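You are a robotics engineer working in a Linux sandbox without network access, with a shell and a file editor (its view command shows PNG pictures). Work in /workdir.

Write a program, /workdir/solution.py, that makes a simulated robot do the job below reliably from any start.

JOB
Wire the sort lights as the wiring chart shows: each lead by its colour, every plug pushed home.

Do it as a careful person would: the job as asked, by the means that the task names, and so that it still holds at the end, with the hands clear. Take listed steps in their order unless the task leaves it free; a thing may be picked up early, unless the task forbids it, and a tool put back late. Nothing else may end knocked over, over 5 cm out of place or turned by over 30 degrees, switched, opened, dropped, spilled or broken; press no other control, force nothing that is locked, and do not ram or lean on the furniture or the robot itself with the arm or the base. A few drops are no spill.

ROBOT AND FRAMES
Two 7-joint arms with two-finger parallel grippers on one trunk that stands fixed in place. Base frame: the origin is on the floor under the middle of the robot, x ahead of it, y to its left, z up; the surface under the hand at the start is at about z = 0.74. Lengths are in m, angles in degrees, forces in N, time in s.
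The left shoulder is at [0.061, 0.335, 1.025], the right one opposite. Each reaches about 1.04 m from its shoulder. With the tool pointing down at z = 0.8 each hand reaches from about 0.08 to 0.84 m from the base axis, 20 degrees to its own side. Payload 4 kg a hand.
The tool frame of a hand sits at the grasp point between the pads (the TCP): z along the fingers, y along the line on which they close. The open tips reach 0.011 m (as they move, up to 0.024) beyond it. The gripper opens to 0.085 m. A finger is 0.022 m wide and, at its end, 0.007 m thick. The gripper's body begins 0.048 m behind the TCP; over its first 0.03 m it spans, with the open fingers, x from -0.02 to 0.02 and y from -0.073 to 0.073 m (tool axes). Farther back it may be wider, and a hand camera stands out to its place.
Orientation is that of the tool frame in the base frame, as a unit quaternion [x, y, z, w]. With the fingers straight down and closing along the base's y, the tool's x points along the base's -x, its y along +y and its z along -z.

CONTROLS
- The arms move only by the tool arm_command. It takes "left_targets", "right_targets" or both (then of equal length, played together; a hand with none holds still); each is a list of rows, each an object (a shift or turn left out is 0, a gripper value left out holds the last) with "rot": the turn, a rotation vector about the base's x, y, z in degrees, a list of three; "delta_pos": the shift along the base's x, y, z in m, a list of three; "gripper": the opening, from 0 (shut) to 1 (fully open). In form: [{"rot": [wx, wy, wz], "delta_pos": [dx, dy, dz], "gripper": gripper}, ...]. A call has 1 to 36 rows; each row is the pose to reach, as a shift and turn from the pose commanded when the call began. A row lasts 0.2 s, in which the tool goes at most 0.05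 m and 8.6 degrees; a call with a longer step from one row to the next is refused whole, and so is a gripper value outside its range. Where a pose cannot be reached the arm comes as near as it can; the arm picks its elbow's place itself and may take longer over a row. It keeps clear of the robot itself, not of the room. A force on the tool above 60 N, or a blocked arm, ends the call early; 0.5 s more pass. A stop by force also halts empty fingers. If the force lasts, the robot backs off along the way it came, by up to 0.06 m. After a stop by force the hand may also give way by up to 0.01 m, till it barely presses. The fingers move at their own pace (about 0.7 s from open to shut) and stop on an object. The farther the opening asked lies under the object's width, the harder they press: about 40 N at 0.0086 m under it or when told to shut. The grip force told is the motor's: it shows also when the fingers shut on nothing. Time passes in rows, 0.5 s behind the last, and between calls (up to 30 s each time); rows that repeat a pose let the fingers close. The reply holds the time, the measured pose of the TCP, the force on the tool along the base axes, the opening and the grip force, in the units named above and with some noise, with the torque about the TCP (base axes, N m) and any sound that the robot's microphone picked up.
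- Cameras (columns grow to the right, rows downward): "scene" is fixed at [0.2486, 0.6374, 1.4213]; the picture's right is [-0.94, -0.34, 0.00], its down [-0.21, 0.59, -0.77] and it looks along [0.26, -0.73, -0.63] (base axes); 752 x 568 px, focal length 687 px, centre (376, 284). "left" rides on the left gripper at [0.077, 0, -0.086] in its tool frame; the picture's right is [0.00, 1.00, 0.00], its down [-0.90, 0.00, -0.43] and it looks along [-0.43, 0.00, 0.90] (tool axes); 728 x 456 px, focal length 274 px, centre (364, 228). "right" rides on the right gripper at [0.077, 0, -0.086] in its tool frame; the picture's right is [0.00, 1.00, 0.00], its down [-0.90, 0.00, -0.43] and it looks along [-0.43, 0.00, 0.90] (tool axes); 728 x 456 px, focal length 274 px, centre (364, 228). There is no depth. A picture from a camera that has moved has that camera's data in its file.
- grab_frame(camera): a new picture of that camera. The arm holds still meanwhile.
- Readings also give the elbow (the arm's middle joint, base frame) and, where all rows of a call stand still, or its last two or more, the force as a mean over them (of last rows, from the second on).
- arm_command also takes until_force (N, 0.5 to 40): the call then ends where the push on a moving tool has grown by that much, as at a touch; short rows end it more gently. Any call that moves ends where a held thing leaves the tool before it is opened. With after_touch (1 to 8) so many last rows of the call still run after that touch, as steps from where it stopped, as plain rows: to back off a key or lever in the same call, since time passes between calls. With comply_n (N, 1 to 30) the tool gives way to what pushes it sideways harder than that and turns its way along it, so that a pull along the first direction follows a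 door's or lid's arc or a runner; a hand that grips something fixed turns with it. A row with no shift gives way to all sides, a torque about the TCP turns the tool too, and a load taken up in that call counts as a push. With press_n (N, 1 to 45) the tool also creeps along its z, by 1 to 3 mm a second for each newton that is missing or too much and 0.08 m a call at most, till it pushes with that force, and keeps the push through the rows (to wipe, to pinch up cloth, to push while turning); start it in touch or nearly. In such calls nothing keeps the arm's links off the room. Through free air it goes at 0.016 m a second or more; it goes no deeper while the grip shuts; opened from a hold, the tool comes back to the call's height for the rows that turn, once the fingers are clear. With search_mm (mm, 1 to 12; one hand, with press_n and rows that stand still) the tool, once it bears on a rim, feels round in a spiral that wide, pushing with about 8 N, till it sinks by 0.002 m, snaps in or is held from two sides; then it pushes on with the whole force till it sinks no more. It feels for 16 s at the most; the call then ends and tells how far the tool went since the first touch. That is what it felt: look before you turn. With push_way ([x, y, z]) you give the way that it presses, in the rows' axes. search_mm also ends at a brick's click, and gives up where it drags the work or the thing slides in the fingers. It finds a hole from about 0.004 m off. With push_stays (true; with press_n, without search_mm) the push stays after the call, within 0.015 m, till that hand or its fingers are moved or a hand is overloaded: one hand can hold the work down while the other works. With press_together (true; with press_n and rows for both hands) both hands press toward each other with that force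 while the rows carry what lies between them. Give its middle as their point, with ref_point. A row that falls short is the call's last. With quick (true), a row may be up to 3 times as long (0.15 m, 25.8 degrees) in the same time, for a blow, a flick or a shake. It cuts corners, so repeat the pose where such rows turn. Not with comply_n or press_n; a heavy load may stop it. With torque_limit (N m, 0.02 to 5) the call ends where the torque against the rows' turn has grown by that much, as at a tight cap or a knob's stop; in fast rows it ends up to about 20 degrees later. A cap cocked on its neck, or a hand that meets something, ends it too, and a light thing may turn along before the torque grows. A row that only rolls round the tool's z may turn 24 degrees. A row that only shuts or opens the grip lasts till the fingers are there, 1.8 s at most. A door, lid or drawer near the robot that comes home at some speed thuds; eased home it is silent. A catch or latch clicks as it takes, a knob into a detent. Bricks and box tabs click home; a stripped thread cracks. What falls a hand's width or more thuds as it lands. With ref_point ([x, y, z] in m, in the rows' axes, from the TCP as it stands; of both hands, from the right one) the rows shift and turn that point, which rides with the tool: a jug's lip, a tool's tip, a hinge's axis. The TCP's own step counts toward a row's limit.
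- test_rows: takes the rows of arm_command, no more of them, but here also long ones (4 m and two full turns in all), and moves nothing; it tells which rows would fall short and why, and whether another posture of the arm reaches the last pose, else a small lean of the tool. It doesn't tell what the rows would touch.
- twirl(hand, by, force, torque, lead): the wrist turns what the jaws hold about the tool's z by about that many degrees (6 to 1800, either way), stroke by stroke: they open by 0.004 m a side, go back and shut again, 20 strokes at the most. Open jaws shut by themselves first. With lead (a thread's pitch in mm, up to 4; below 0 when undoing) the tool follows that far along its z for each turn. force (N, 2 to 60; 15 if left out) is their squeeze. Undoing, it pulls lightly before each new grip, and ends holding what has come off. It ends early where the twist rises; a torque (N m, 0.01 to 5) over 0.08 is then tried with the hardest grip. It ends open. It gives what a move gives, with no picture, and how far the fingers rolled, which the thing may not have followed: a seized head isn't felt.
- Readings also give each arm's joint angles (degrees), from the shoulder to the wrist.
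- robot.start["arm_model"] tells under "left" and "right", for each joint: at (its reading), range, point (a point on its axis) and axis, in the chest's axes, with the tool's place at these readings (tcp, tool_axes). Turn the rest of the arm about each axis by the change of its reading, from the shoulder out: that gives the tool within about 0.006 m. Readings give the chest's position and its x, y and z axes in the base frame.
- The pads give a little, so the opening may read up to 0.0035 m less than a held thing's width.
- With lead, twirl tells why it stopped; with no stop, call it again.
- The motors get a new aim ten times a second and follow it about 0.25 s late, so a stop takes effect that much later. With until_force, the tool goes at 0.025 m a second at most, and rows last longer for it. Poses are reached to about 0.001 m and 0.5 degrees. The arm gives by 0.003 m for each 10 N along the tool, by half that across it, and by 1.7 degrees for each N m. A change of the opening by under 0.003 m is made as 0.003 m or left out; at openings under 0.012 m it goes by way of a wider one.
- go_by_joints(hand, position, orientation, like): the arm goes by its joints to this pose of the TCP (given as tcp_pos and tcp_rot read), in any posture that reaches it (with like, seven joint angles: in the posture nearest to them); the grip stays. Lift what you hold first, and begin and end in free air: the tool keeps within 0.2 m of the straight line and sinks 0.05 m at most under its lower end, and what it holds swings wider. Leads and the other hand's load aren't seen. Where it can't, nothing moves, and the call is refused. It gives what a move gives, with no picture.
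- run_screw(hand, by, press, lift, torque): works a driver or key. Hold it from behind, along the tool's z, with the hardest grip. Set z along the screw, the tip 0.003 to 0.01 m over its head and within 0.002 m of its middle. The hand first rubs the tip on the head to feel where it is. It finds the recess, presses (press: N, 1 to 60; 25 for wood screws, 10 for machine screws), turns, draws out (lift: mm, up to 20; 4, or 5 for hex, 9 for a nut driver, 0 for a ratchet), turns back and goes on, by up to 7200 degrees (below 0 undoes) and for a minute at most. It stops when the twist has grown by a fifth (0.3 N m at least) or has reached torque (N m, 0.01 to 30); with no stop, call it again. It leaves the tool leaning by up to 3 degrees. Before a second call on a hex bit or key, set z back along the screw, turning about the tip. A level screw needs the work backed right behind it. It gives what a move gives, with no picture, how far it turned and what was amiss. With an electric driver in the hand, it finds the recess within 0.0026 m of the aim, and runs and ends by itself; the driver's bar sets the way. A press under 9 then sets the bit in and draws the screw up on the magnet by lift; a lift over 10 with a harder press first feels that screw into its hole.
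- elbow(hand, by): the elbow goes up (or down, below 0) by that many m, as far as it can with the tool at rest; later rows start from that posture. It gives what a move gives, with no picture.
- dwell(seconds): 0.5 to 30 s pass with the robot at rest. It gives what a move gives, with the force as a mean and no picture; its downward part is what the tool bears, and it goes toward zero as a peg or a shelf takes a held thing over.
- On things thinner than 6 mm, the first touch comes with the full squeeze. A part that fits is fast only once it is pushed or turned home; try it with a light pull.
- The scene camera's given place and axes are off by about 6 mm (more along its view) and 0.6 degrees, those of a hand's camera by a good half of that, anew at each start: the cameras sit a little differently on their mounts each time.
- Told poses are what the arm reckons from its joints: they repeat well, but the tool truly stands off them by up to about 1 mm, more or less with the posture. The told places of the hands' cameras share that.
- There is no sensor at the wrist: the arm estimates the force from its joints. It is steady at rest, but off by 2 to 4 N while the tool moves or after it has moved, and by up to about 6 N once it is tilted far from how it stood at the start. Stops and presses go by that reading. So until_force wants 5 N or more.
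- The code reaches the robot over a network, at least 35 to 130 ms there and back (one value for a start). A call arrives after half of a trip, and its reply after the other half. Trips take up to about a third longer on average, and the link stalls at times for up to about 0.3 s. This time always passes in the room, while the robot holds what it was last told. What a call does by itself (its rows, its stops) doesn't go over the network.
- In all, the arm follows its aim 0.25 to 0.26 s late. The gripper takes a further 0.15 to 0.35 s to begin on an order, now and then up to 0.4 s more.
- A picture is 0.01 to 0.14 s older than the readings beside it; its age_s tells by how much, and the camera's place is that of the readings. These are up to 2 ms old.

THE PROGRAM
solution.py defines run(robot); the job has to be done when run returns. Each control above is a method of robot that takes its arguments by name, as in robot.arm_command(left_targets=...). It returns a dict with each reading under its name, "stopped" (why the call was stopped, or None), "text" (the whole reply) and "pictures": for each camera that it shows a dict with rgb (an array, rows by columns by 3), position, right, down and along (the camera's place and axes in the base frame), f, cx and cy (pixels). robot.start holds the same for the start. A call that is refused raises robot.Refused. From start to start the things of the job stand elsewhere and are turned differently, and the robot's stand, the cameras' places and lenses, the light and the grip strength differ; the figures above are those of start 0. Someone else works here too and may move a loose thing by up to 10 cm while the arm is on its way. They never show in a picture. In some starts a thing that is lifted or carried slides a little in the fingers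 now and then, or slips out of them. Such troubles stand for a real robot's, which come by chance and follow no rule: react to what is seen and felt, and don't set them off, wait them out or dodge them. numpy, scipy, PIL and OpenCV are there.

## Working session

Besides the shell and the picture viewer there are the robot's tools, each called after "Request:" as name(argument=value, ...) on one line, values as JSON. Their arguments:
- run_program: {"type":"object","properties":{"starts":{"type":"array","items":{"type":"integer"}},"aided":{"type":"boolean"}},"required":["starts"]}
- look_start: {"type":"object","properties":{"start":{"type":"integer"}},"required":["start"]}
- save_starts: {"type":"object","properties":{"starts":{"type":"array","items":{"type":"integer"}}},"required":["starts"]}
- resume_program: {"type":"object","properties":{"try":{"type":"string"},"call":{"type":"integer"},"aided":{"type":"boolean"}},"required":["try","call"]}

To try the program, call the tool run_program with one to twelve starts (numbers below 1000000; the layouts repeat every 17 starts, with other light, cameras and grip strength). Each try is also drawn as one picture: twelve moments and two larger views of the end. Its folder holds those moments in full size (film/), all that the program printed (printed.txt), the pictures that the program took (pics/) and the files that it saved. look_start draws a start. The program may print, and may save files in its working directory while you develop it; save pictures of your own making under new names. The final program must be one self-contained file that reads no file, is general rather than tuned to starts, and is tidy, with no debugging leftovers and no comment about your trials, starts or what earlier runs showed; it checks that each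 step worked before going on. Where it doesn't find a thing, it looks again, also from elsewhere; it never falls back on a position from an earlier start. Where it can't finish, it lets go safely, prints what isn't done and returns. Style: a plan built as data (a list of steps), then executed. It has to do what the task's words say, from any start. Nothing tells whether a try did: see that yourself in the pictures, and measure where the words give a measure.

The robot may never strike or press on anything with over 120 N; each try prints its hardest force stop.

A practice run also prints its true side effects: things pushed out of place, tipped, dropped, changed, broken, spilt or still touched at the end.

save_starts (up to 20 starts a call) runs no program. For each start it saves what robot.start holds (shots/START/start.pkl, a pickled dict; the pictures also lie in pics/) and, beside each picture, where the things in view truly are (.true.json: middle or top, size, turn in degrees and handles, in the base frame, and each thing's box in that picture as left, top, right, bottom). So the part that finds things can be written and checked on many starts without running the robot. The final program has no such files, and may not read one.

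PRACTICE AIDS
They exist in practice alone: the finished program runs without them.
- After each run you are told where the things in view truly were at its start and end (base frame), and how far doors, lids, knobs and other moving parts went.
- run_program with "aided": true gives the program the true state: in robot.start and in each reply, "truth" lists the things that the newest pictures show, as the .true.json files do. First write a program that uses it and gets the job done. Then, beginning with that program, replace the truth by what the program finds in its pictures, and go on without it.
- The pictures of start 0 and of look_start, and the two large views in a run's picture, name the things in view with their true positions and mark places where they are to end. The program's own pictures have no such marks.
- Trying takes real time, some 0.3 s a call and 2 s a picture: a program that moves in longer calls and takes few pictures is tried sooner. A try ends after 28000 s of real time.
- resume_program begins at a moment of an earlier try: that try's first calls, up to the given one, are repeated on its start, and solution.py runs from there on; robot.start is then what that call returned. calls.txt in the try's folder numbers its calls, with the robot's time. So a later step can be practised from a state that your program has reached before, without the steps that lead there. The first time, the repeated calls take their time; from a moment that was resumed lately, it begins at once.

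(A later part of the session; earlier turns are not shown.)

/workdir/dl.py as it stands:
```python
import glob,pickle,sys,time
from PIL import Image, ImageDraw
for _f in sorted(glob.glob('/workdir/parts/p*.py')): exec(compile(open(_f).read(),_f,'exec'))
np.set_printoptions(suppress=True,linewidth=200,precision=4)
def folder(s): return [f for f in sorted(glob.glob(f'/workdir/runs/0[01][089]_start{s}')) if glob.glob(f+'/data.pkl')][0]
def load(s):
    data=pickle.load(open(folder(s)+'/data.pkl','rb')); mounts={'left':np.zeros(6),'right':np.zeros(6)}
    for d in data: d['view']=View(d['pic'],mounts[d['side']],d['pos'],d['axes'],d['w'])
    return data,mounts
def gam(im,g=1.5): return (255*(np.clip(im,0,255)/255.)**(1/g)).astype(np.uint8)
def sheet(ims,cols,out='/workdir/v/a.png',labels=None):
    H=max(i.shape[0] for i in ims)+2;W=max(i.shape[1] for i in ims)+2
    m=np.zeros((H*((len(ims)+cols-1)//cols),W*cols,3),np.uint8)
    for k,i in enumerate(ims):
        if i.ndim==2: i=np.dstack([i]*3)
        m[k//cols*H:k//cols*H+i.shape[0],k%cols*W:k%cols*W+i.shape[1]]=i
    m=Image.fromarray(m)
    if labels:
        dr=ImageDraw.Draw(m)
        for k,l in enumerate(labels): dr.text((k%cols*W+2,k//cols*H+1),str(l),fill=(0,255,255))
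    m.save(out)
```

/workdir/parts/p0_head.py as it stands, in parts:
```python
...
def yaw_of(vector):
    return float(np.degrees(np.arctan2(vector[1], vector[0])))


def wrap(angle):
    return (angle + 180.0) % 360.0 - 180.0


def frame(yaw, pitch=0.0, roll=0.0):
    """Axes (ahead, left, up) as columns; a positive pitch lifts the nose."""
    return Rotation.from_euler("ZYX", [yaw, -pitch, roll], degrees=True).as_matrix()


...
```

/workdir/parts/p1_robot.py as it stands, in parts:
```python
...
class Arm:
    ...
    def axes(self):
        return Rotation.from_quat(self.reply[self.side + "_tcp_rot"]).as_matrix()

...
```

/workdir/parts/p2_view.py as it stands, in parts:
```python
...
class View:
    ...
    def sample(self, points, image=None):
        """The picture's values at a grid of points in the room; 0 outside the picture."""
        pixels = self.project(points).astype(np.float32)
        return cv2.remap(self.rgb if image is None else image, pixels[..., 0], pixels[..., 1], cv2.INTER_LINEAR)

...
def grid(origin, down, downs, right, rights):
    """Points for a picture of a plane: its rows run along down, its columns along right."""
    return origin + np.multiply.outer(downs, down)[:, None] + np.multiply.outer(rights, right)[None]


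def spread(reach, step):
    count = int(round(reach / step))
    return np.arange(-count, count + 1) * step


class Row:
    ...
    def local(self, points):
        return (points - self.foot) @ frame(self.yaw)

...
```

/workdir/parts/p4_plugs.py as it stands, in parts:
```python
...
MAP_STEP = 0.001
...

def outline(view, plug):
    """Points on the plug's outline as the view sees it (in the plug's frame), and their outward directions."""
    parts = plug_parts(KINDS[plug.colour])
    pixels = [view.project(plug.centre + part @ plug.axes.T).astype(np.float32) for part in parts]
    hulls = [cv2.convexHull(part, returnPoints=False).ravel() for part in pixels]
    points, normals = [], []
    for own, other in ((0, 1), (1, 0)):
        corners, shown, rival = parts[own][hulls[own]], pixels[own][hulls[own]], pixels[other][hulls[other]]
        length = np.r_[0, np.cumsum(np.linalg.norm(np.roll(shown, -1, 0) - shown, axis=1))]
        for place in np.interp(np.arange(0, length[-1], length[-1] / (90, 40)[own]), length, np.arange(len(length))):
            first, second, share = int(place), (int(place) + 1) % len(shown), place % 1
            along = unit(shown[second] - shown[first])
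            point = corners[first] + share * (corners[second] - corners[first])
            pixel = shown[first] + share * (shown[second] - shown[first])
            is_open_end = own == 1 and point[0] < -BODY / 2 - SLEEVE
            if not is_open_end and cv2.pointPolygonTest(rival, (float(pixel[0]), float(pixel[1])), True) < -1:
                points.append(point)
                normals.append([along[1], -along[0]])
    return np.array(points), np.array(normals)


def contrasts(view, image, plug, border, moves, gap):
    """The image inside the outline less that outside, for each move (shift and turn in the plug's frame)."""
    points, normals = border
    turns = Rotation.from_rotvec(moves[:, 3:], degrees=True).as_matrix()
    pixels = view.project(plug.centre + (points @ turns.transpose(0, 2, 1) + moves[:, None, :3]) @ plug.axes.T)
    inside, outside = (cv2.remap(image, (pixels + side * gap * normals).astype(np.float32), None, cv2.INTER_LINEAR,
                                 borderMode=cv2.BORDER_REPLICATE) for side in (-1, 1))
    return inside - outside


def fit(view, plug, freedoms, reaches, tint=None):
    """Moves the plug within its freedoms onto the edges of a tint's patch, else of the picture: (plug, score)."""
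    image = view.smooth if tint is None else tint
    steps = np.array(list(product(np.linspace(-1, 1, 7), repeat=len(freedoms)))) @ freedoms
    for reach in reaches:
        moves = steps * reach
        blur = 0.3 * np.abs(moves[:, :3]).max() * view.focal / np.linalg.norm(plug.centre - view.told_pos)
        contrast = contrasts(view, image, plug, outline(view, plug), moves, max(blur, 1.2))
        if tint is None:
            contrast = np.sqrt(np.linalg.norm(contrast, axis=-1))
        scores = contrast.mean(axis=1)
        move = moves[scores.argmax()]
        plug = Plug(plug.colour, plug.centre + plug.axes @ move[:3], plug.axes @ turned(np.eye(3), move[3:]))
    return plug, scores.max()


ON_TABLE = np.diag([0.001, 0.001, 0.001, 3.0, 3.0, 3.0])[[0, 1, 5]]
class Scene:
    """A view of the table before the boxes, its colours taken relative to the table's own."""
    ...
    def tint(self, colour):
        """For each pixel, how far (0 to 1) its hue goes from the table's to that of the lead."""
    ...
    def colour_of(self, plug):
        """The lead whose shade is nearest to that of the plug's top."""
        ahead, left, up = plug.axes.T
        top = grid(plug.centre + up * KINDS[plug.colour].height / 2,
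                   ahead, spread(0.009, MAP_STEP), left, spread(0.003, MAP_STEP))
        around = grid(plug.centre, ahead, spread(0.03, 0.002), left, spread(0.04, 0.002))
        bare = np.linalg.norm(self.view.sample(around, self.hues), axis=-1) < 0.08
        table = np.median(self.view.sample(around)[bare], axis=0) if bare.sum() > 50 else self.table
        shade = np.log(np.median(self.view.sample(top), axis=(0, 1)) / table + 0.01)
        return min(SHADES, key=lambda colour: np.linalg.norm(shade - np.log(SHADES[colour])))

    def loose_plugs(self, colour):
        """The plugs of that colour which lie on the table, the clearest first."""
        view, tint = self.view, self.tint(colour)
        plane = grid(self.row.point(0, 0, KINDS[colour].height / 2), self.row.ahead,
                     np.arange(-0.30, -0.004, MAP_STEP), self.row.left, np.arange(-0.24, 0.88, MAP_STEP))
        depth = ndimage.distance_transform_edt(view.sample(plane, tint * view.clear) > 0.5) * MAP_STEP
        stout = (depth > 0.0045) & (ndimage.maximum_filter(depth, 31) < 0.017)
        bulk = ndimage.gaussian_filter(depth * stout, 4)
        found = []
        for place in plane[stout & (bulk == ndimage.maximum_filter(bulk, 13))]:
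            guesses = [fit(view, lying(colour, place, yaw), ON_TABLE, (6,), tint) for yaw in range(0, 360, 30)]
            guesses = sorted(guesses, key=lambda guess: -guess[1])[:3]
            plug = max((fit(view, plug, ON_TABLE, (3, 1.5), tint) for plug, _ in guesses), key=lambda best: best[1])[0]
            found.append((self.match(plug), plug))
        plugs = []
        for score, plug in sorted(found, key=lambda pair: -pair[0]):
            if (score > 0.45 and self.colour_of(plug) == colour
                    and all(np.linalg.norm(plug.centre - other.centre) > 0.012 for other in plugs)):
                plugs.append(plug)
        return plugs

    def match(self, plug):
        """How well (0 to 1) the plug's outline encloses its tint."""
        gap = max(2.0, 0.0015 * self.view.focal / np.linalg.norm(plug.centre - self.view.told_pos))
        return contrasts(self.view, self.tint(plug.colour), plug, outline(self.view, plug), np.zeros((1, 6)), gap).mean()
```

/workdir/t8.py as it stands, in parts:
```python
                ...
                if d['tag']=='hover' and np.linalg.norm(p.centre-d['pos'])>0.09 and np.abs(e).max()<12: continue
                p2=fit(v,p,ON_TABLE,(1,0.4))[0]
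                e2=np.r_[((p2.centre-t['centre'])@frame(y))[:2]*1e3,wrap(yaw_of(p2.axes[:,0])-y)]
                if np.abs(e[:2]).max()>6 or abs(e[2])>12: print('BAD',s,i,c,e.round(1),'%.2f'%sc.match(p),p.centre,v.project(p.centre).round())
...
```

View /workdir/v/a.png

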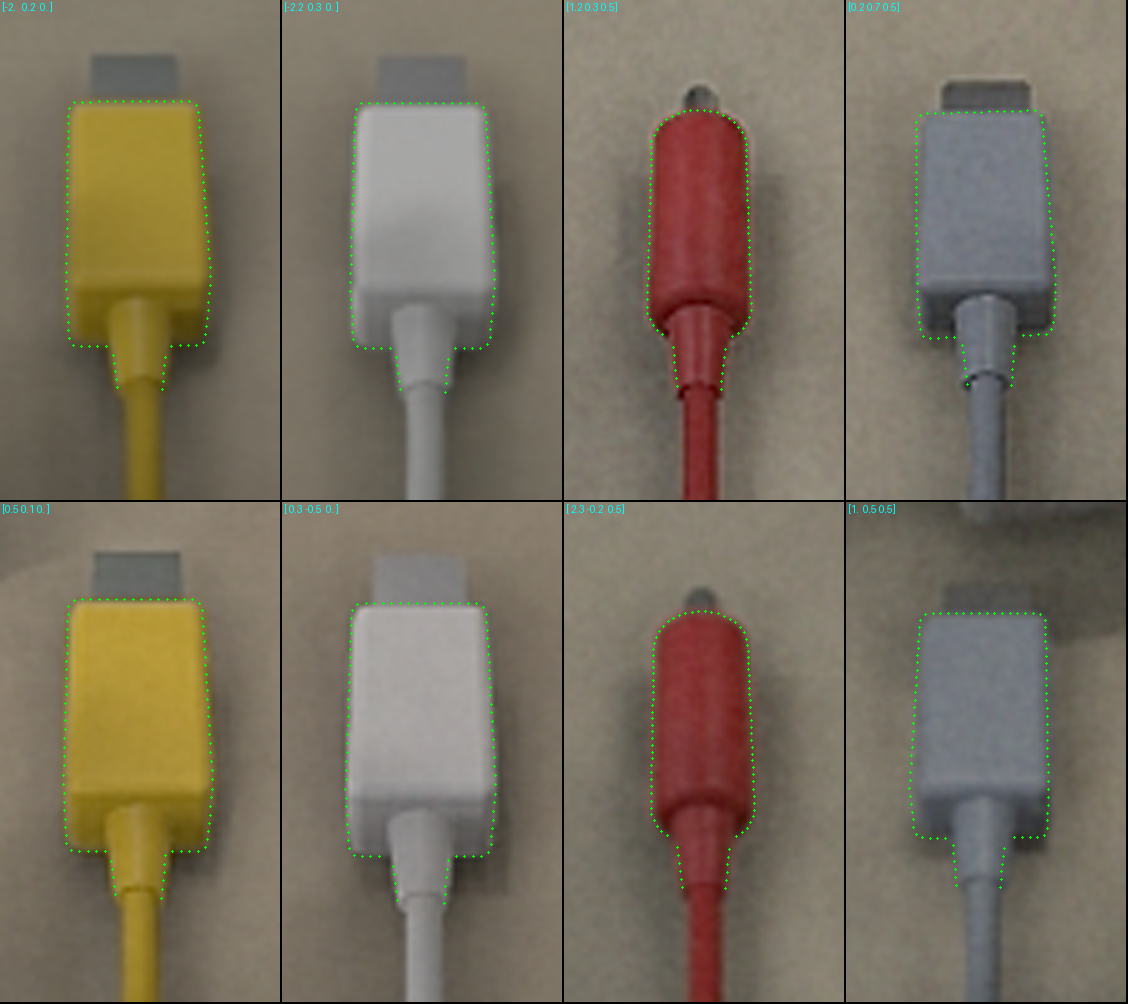

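```bash
cd /workdir; python - <<'E'
s=open('parts/p4_plugs.py').read()
s=s.replace('''def outline(view, plug):
    """Points on the plug's outline as the view sees it (in the plug's frame), and their outward directions."""''','''def outline(view, plug):
    """Points on the plug's outline as the view sees it (in the plug's frame), and their outward directions."""''')
s=s.replace('''def contrasts(view, image, plug, border, moves, gap):
    """The image inside the outline less that outside, for each move (shift and turn in the plug's frame)."""
    points, normals = border
''','''def contrasts(view, image, plug, moves, gap):
    """The image inside the outline less that outside, for each move (shift and turn in the plug's frame)."""
    points, normals = outline(view, plug)
    if image.ndim == 2 and not KINDS[plug.colour].is_round:
        # The metal nose has much the same hue as a grey or white body, so a tint shows no edge there.
        beside_nose = (points[:, 0] < BODY / 2 - 0.002) | (np.abs(points[:, 1]) > 0.006)
        points, normals = points[beside_nose], normals[beside_nose]
''')
s=s.replace("contrasts(view, image, plug, outline(view, plug), moves,","contrasts(view, image, plug, moves,")
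s=s.replace('''            guesses = sorted(guesses, key=lambda guess: -guess[1])[:3]
            plug = max((fit(view, plug, ON_TABLE, (3, 1.5), tint) for plug, _ in guesses), key=lambda best: best[1])[0]
            found.append((self.match(plug), plug))
''','''            guesses.sort(key=lambda guess: -guess[1] - 0.3 * self.lead_behind(guess[0]))
            guesses = [fit(view, plug, ON_TABLE, (3, 1.5, 0.6), tint)[0] for plug, _ in guesses[:3]]
            found.append(max(((self.match(plug), plug) for plug in guesses), key=lambda pair: pair[0]))
''')
s=s.replace('''        """How well (0 to 1) the plug's outline encloses its tint."""''','''        """How well (0 to 1) the plug's outline encloses its tint, and a lead of that tint follows."""''')
s=s.replace('''        return contrasts(self.view, self.tint(plug.colour), plug, outline(self.view, plug), np.zeros((1, 6)), gap).mean()
''','''        contrast = contrasts(self.view, self.tint(plug.colour), plug, np.zeros((1, 6)), gap)
        return 0.8 * contrast.mean() + 0.2 * self.lead_behind(plug)

    def lead_behind(self, plug):
        ahead, left, _ = plug.axes.T
        behind = grid(plug.centre, -ahead, np.arange(0.034, 0.050, 0.002), left, spread(0.010, MAP_STEP))
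        return self.view.sample(behind, self.tint(plug.colour)).max(axis=1).mean()
''')
s=s.replace("score > 0.45","score > 0.6")
s=s.replace("bare = np.linalg.norm(self.view.sample(around, self.hues), axis=-1) < 0.08","bare = (np.linalg.norm(self.view.sample(around, self.hues), axis=-1) < 0.08) & (\n            self.view.sample(around, self.view.clear) > 0.99)")
open('parts/p4_plugs.py','w').write(s)
s=open('t8.py').read()
s=s.replace("p2=fit(v,p,ON_TABLE,(1,0.4))[0]","e[0]+=(KINDS[c].nose-SLEEVE)*500").replace("e2=np.r_[((p2.centre-t['centre'])@frame(y))[:2]*1e3,wrap(yaw_of(p2.axes[:,0])-y)]","e2=[]")
open('t8.py','w').write(s)
E
(python t8.py hover $(seq 0 16) > v/h.txt &  python t8.py over $(seq 0 16) > v/o.txt; wait); cat v/h.txt v/o.txt
```

```text
MISS 11 11 white [ 0.51  -0.273  0.747] [534. 220.]
time 0.18498873710632324
yellow 34 mean [ 0.1  -0.35  0.07  0.92] 
   std [0.86 0.96 0.58 0.03] max [1.8 2.7 2.  1. ] min score 0.84
white 34 mean [ 0.2  -0.23  0.17  0.85] 
   std [0.93 1.01 0.54 0.05] max [1.7 2.1 1.5 0.9] min score 0.73
red 34 mean [ 0.95 -0.02 -0.15  0.97] 
   std [0.79 1.15 0.38 0.01] max [3. 3. 1. 1.] min score 0.93
grey 33 mean [ 0.24  0.19 -0.08  0.85] 
   std [0.73 0.89 0.38 0.02] max [1.6 2.4 1.  0.9] min score 0.79
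MISS 0 0 yellow [ 0.511 -0.159  0.747] [388. 153.]
BAD 14 0 white [ 10.1  -1.3 177.6] 0.80 [ 0.6656 -0.2482  0.747 ] [337. 238.]
MISS 14 0 white [ 0.658 -0.244  0.747] [340. 235.]
BAD 15 1 white [-8.2 -2.7 -1.1] 0.63 [ 0.6182 -0.2982  0.747 ] [ 32. 218.]
time 0.7336747646331787
red 58 mean [0.18 0.15 0.19 0.78] 
   std [1.1  1.32 0.84 0.07] max [3.3 4.  3.1 0.9] min score 0.65
grey 68 mean [1.29 0.54 0.81 0.75] 
   std [1.21 1.68 2.63 0.06] max [4.2 3.7 8.  0.9] min score 0.60
yellow 67 mean [-0.06 -0.07 -0.17  0.78] 
   std [1.33 1.43 1.52 0.07] max [3.8 3.5 4.4 0.9] min score 0.62
white 43 mean [ 0.2  -0.43 -0.08  0.81] 
   std [1.52 1.29 0.77 0.05] max [4.4 4.3 3.  0.9] min score 0.63
```

```bash
cd /workdir; python - <<'E'
s=open('parts/p4_plugs.py').read()
s=s.replace("        return self.view.sample(behind, self.tint(plug.colour)).max(axis=1).mean()","        before_boxes = self.row.local(behind)[..., 0] < -0.012\n        return (self.view.sample(behind, self.tint(plug.colour)) * before_boxes).max(axis=1).mean()")
s=s.replace("score > 0.6","score > 0.55")
open('parts/p4_plugs.py','w').write(s)
E
python t8.py over 14 5| head -5
cut -c1-190 runs/007_start0/printed.txt | sed -n '1,40p'; grep -n "heard" -B12 -A4 runs/006_start0/printed.txt | cut -c1-170 | head -24
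```

```text
BAD 5 0 red [-95.8   0.6  -8.3] 0.59 [0.4048 0.1122 0.7465] [622.  67.]
time 0.8431508541107178
red 7 mean [-0.78 -0.32 -0.03  0.83] 
   std [1.22 1.59 0.45 0.06] max [3.3 4.  0.7 0.9] min score 0.73
grey 8 mean [0.76 0.41 1.66 0.74] 
off [-0.5 -0.4] -> depth [5.4 0.3 0.6] [-6.4  1.1  0.5] 
off [0.3 0.2] -> depth [4.7 0.6 0.3] [-5.6 -0.3  2.4] 
off [-1.3  0. ] -> depth [ 1.6 -1.1 -1.8] [-8.  -1.1  3. ] 
off [1.5 0.3] -> depth [4.8 0.8 0.3] [-4.  -1.5  1.6] 
off [-1.4 -0.3] -> depth [ 1.3 -1.6 -0.9] [-9.8  0.3  2. ] 
off [-0.4  1.4] -> depth [5.  0.4 0.2] [-6.4 -0.1  1.5] 
off [-0.3 -1.2] -> depth [ 2.8  0.2 -1.3] [-8.9 -1.5  3.7] 
off [0.7 1.5] -> depth [4.9 0.3 0.4] [-5.4  0.8  1. ] 
off [-0.3 -1.7] -> depth [ 2.8  0.3 -1.2] [-8.1 -0.2  3.5] 
    white plug [0.538, -0.212, 0.747] -58.0 90 [0.74, 0.754]
    white plug [0.615, -0.346, 0.778] -90.0 90 [0.771, 0.785]
 129.9 [0.6113, -0.3424, 0.8009] [ -0.4 -15.1   0. ] F [0.7, -0.5, -1.2] T [-0.02, 0.26, -0.19] w 0.0168 39.9 el [0.333, -0.4012, 1.3371]  
search 135.9 [0.6239, -0.3451, 0.8028] [  0.2 -13.    0.4] F [-1.5, -0.1, -1.1] T [-0.25, -0.16, -0.18] w 0.0172 39.9 el [0.3421, -0.4129, 1.326] stopped in row 3 (right hand): it sank and b
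    white plug [0.538, -0.212, 0.747] -58.0 90 [0.74, 0.754]
    white plug [0.631, -0.345, 0.781] -90.0 87 [0.773, 0.789]
 137.1 [0.61, -0.3448, 0.8026] [  0.2 -13.    0.4] F [1.1, 0.9, -1.0] T [-0.36, 0.17, -0.07] w 0.0168 39.5 el [0.3349, -0.413, 1.3328]  
 138.6 [0.6134, -0.3452, 0.8032] [ -0.3 -15.2   0.1] F [-0.6, 0.3, -1.1] T [-0.02, 0.08, -0.15] w 0.0168 39.6 el [0.3319, -0.4059, 1.3369]  
search 145.7 [0.6242, -0.345, 0.8022] [  0.1 -14.4   0.5] F [-0.4, 1.3, -0.5] T [-0.15, 0.1, -0.12] w 0.0168 39.8 el [0.339, -0.4129, 1.3292] stopped in row 3 (right hand): it sank and bears
    white plug [0.538, -0.212, 0.747] -57.0 90 [0.74, 0.754]
    white plug [0.632, -0.345, 0.781] -90.0 88 [0.773, 0.788]
 147.0 [0.6106, -0.3452, 0.8022] [  0.1 -14.5   0.5] F [2.0, 0.2, -0.2] T [-0.04, 0.45, -0.19] w 0.0168 39.9 el [0.332, -0.412, 1.3349]  
 148.5 [0.6127, -0.3476, 0.7983] [  0.1 -15.2   0.2] F [-0.1, 0.7, -0.4] T [-0.17, 0.12, 0.04] w 0.0168 39.8 el [0.3341, -0.4109, 1.3339]  
search 153.7 [0.6243, -0.3449, 0.8027] [  0.2 -13.3   0.2] F [-1.3, 1.7, -1.0] T [-0.51, 0.06, -0.2] w 0.0168 39.9 el [0.3409, -0.4151, 1.3259] stopped in row 3 (right hand): it sank and bea
    white plug [0.538, -0.212, 0.747] -57.0 90 [0.74, 0.754]
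    white plug [0.631, -0.345, 0.781] -90.0 88 [0.773, 0.789]
 154.9 [0.6105, -0.3449, 0.8026] [  0.2 -13.4   0.2] F [2.3, 1.0, -0.5] T [-0.27, 0.46, -0.15] w 0.0168 39.9 el [0.3341, -0.4138, 1.3329]  
29-push 60.8 [0.616, 0.1651, 0.8025] [ -0.4 -14.9   0. ] F [1.9, 0.5, 0.9] T [0.03, 0.32, 0.25] w 0.0168 40.1 el [0.356, 0.2979, 1.3218]  
30-push 61.5 [0.6172, 0.1648, 0.8025] [ -0.4 -14.9   0.2] F [-0.6, 2.5, 3.0] T [-0.22, 0.01, 0.08] w 0.0168 39.4 el [0.356, 0.297, 1.322]  
31-push 62.3 [0.6177, 0.1642, 0.8025] [ -0.3 -14.9   0.1] F [-2.8, 2.6, 4.9] T [-0.12, 0.03, 0.11] w 0.0168 39.5 el [0.3571, 0.2961, 1.321]  
32-push 63.0 [0.6182, 0.1643, 0.8026] [ -0.4 -14.8   0.2] F [-5.9, 3.0, 5.6] T [-0.17, 0.15, 0.09] w 0.0168 39.3 el [0.357, 0.2971, 1.321]  
33-push 63.8 [0.6189, 0.1647, 0.8025] [ -0.2 -15.1  -0.2] F [-9.0, 0.3, 8.2] T [0.24, -0.05, 0.34] w 0.0168 39.6 el [0.3577, 0.299, 1.3209]  
34-push 64.7 [0.619, 0.1646, 0.8027] [ -0.2 -14.7   0. ] F [-10.5, 1.6, 9.5] T [0.15, -0.03, 0.3] w 0.0168 39.3 el [0.3581, 0.2991, 1.3199]  
35-push 65.4 [0.619, 0.1646, 0.8026] [ -0.2 -14.6   0. ] F [-14.2, 1.3, 11.9] T [0.15, -0.03, 0.3] w 0.0168 40.1 el [0.3589, 0.2988, 1.3201]  
36-push 66.2 [0.6194, 0.1647, 0.802] [ -0.8 -14.7   0.6] F [-14.8, 3.4, 10.7] T [0.08, 0.04, 0.28] w 0.0168 39.9 el [0.359, 0.297, 1.3189]  
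37-push 66.9 [0.6207, 0.1649, 0.801] [ -0.3 -14.9  -0.1] F [-15.7, 4.6, 11.0] T [-0.01, 0.21, 0.18] w 0.0168 39.5 el [0.3602, 0.299, 1.319]  
38-push 67.7 [0.6207, 0.1648, 0.8009] [ -0.2 -14.9  -0.1] F [-16.8, 4.4, 10.2] T [-0.02, 0.2, 0.21] w 0.0168 39.7 el [0.3599, 0.299, 1.318]  
39-push 68.5 [0.6208, 0.1648, 0.801] [ -0.1 -14.6   0. ] F [-18.1, 4.5, 9.9] T [0.05, 0.26, 0.21] w 0.0168 40.1 el [0.3599, 0.299, 1.318]  
40-push 69.2 [0.6222, 0.1646, 0.8011] [ -0.5 -14.6   0.3] F [-18.3, 4.1, 8.6] T [0.19, 0.3, 0.22] w 0.0168 39.7 el [0.361, 0.298, 1.3171]  
41:push 70.0 [0.6251, 0.1647, 0.8009] [ -0.5 -15.1  -0.1] F [-16.3, 3.2, 5.5] T [0.09, 0.06, 0.31] w 0.0168 40.1 el [0.3609, 0.3, 1.3169]  ['heard: snap']
42-push 70.7 [0.6259, 0.1648, 0.8009] [ -0.6 -14.8  -0. ] F [-17.4, 3.8, 5.5] T [0.04, 0.27, 0.37] w 0.0168 39.2 el [0.362, 0.3001, 1.316]  
43-    grey plug [0.634, 0.165, 0.78] -90.0 91 [0.774, 0.786]
44-    grey plug [0.589, -0.058, 0.745] -132.0 90 [0.74, 0.751]
45- 72.0 [0.6256, 0.1648, 0.8006] [ -0.2 -15.7  -0.3] F [0.4, 2.1, -3.0] T [0.11, 0.31, 0.49] w 0.0168 39.4 el [0.36, 0.2979, 1.318]  
```

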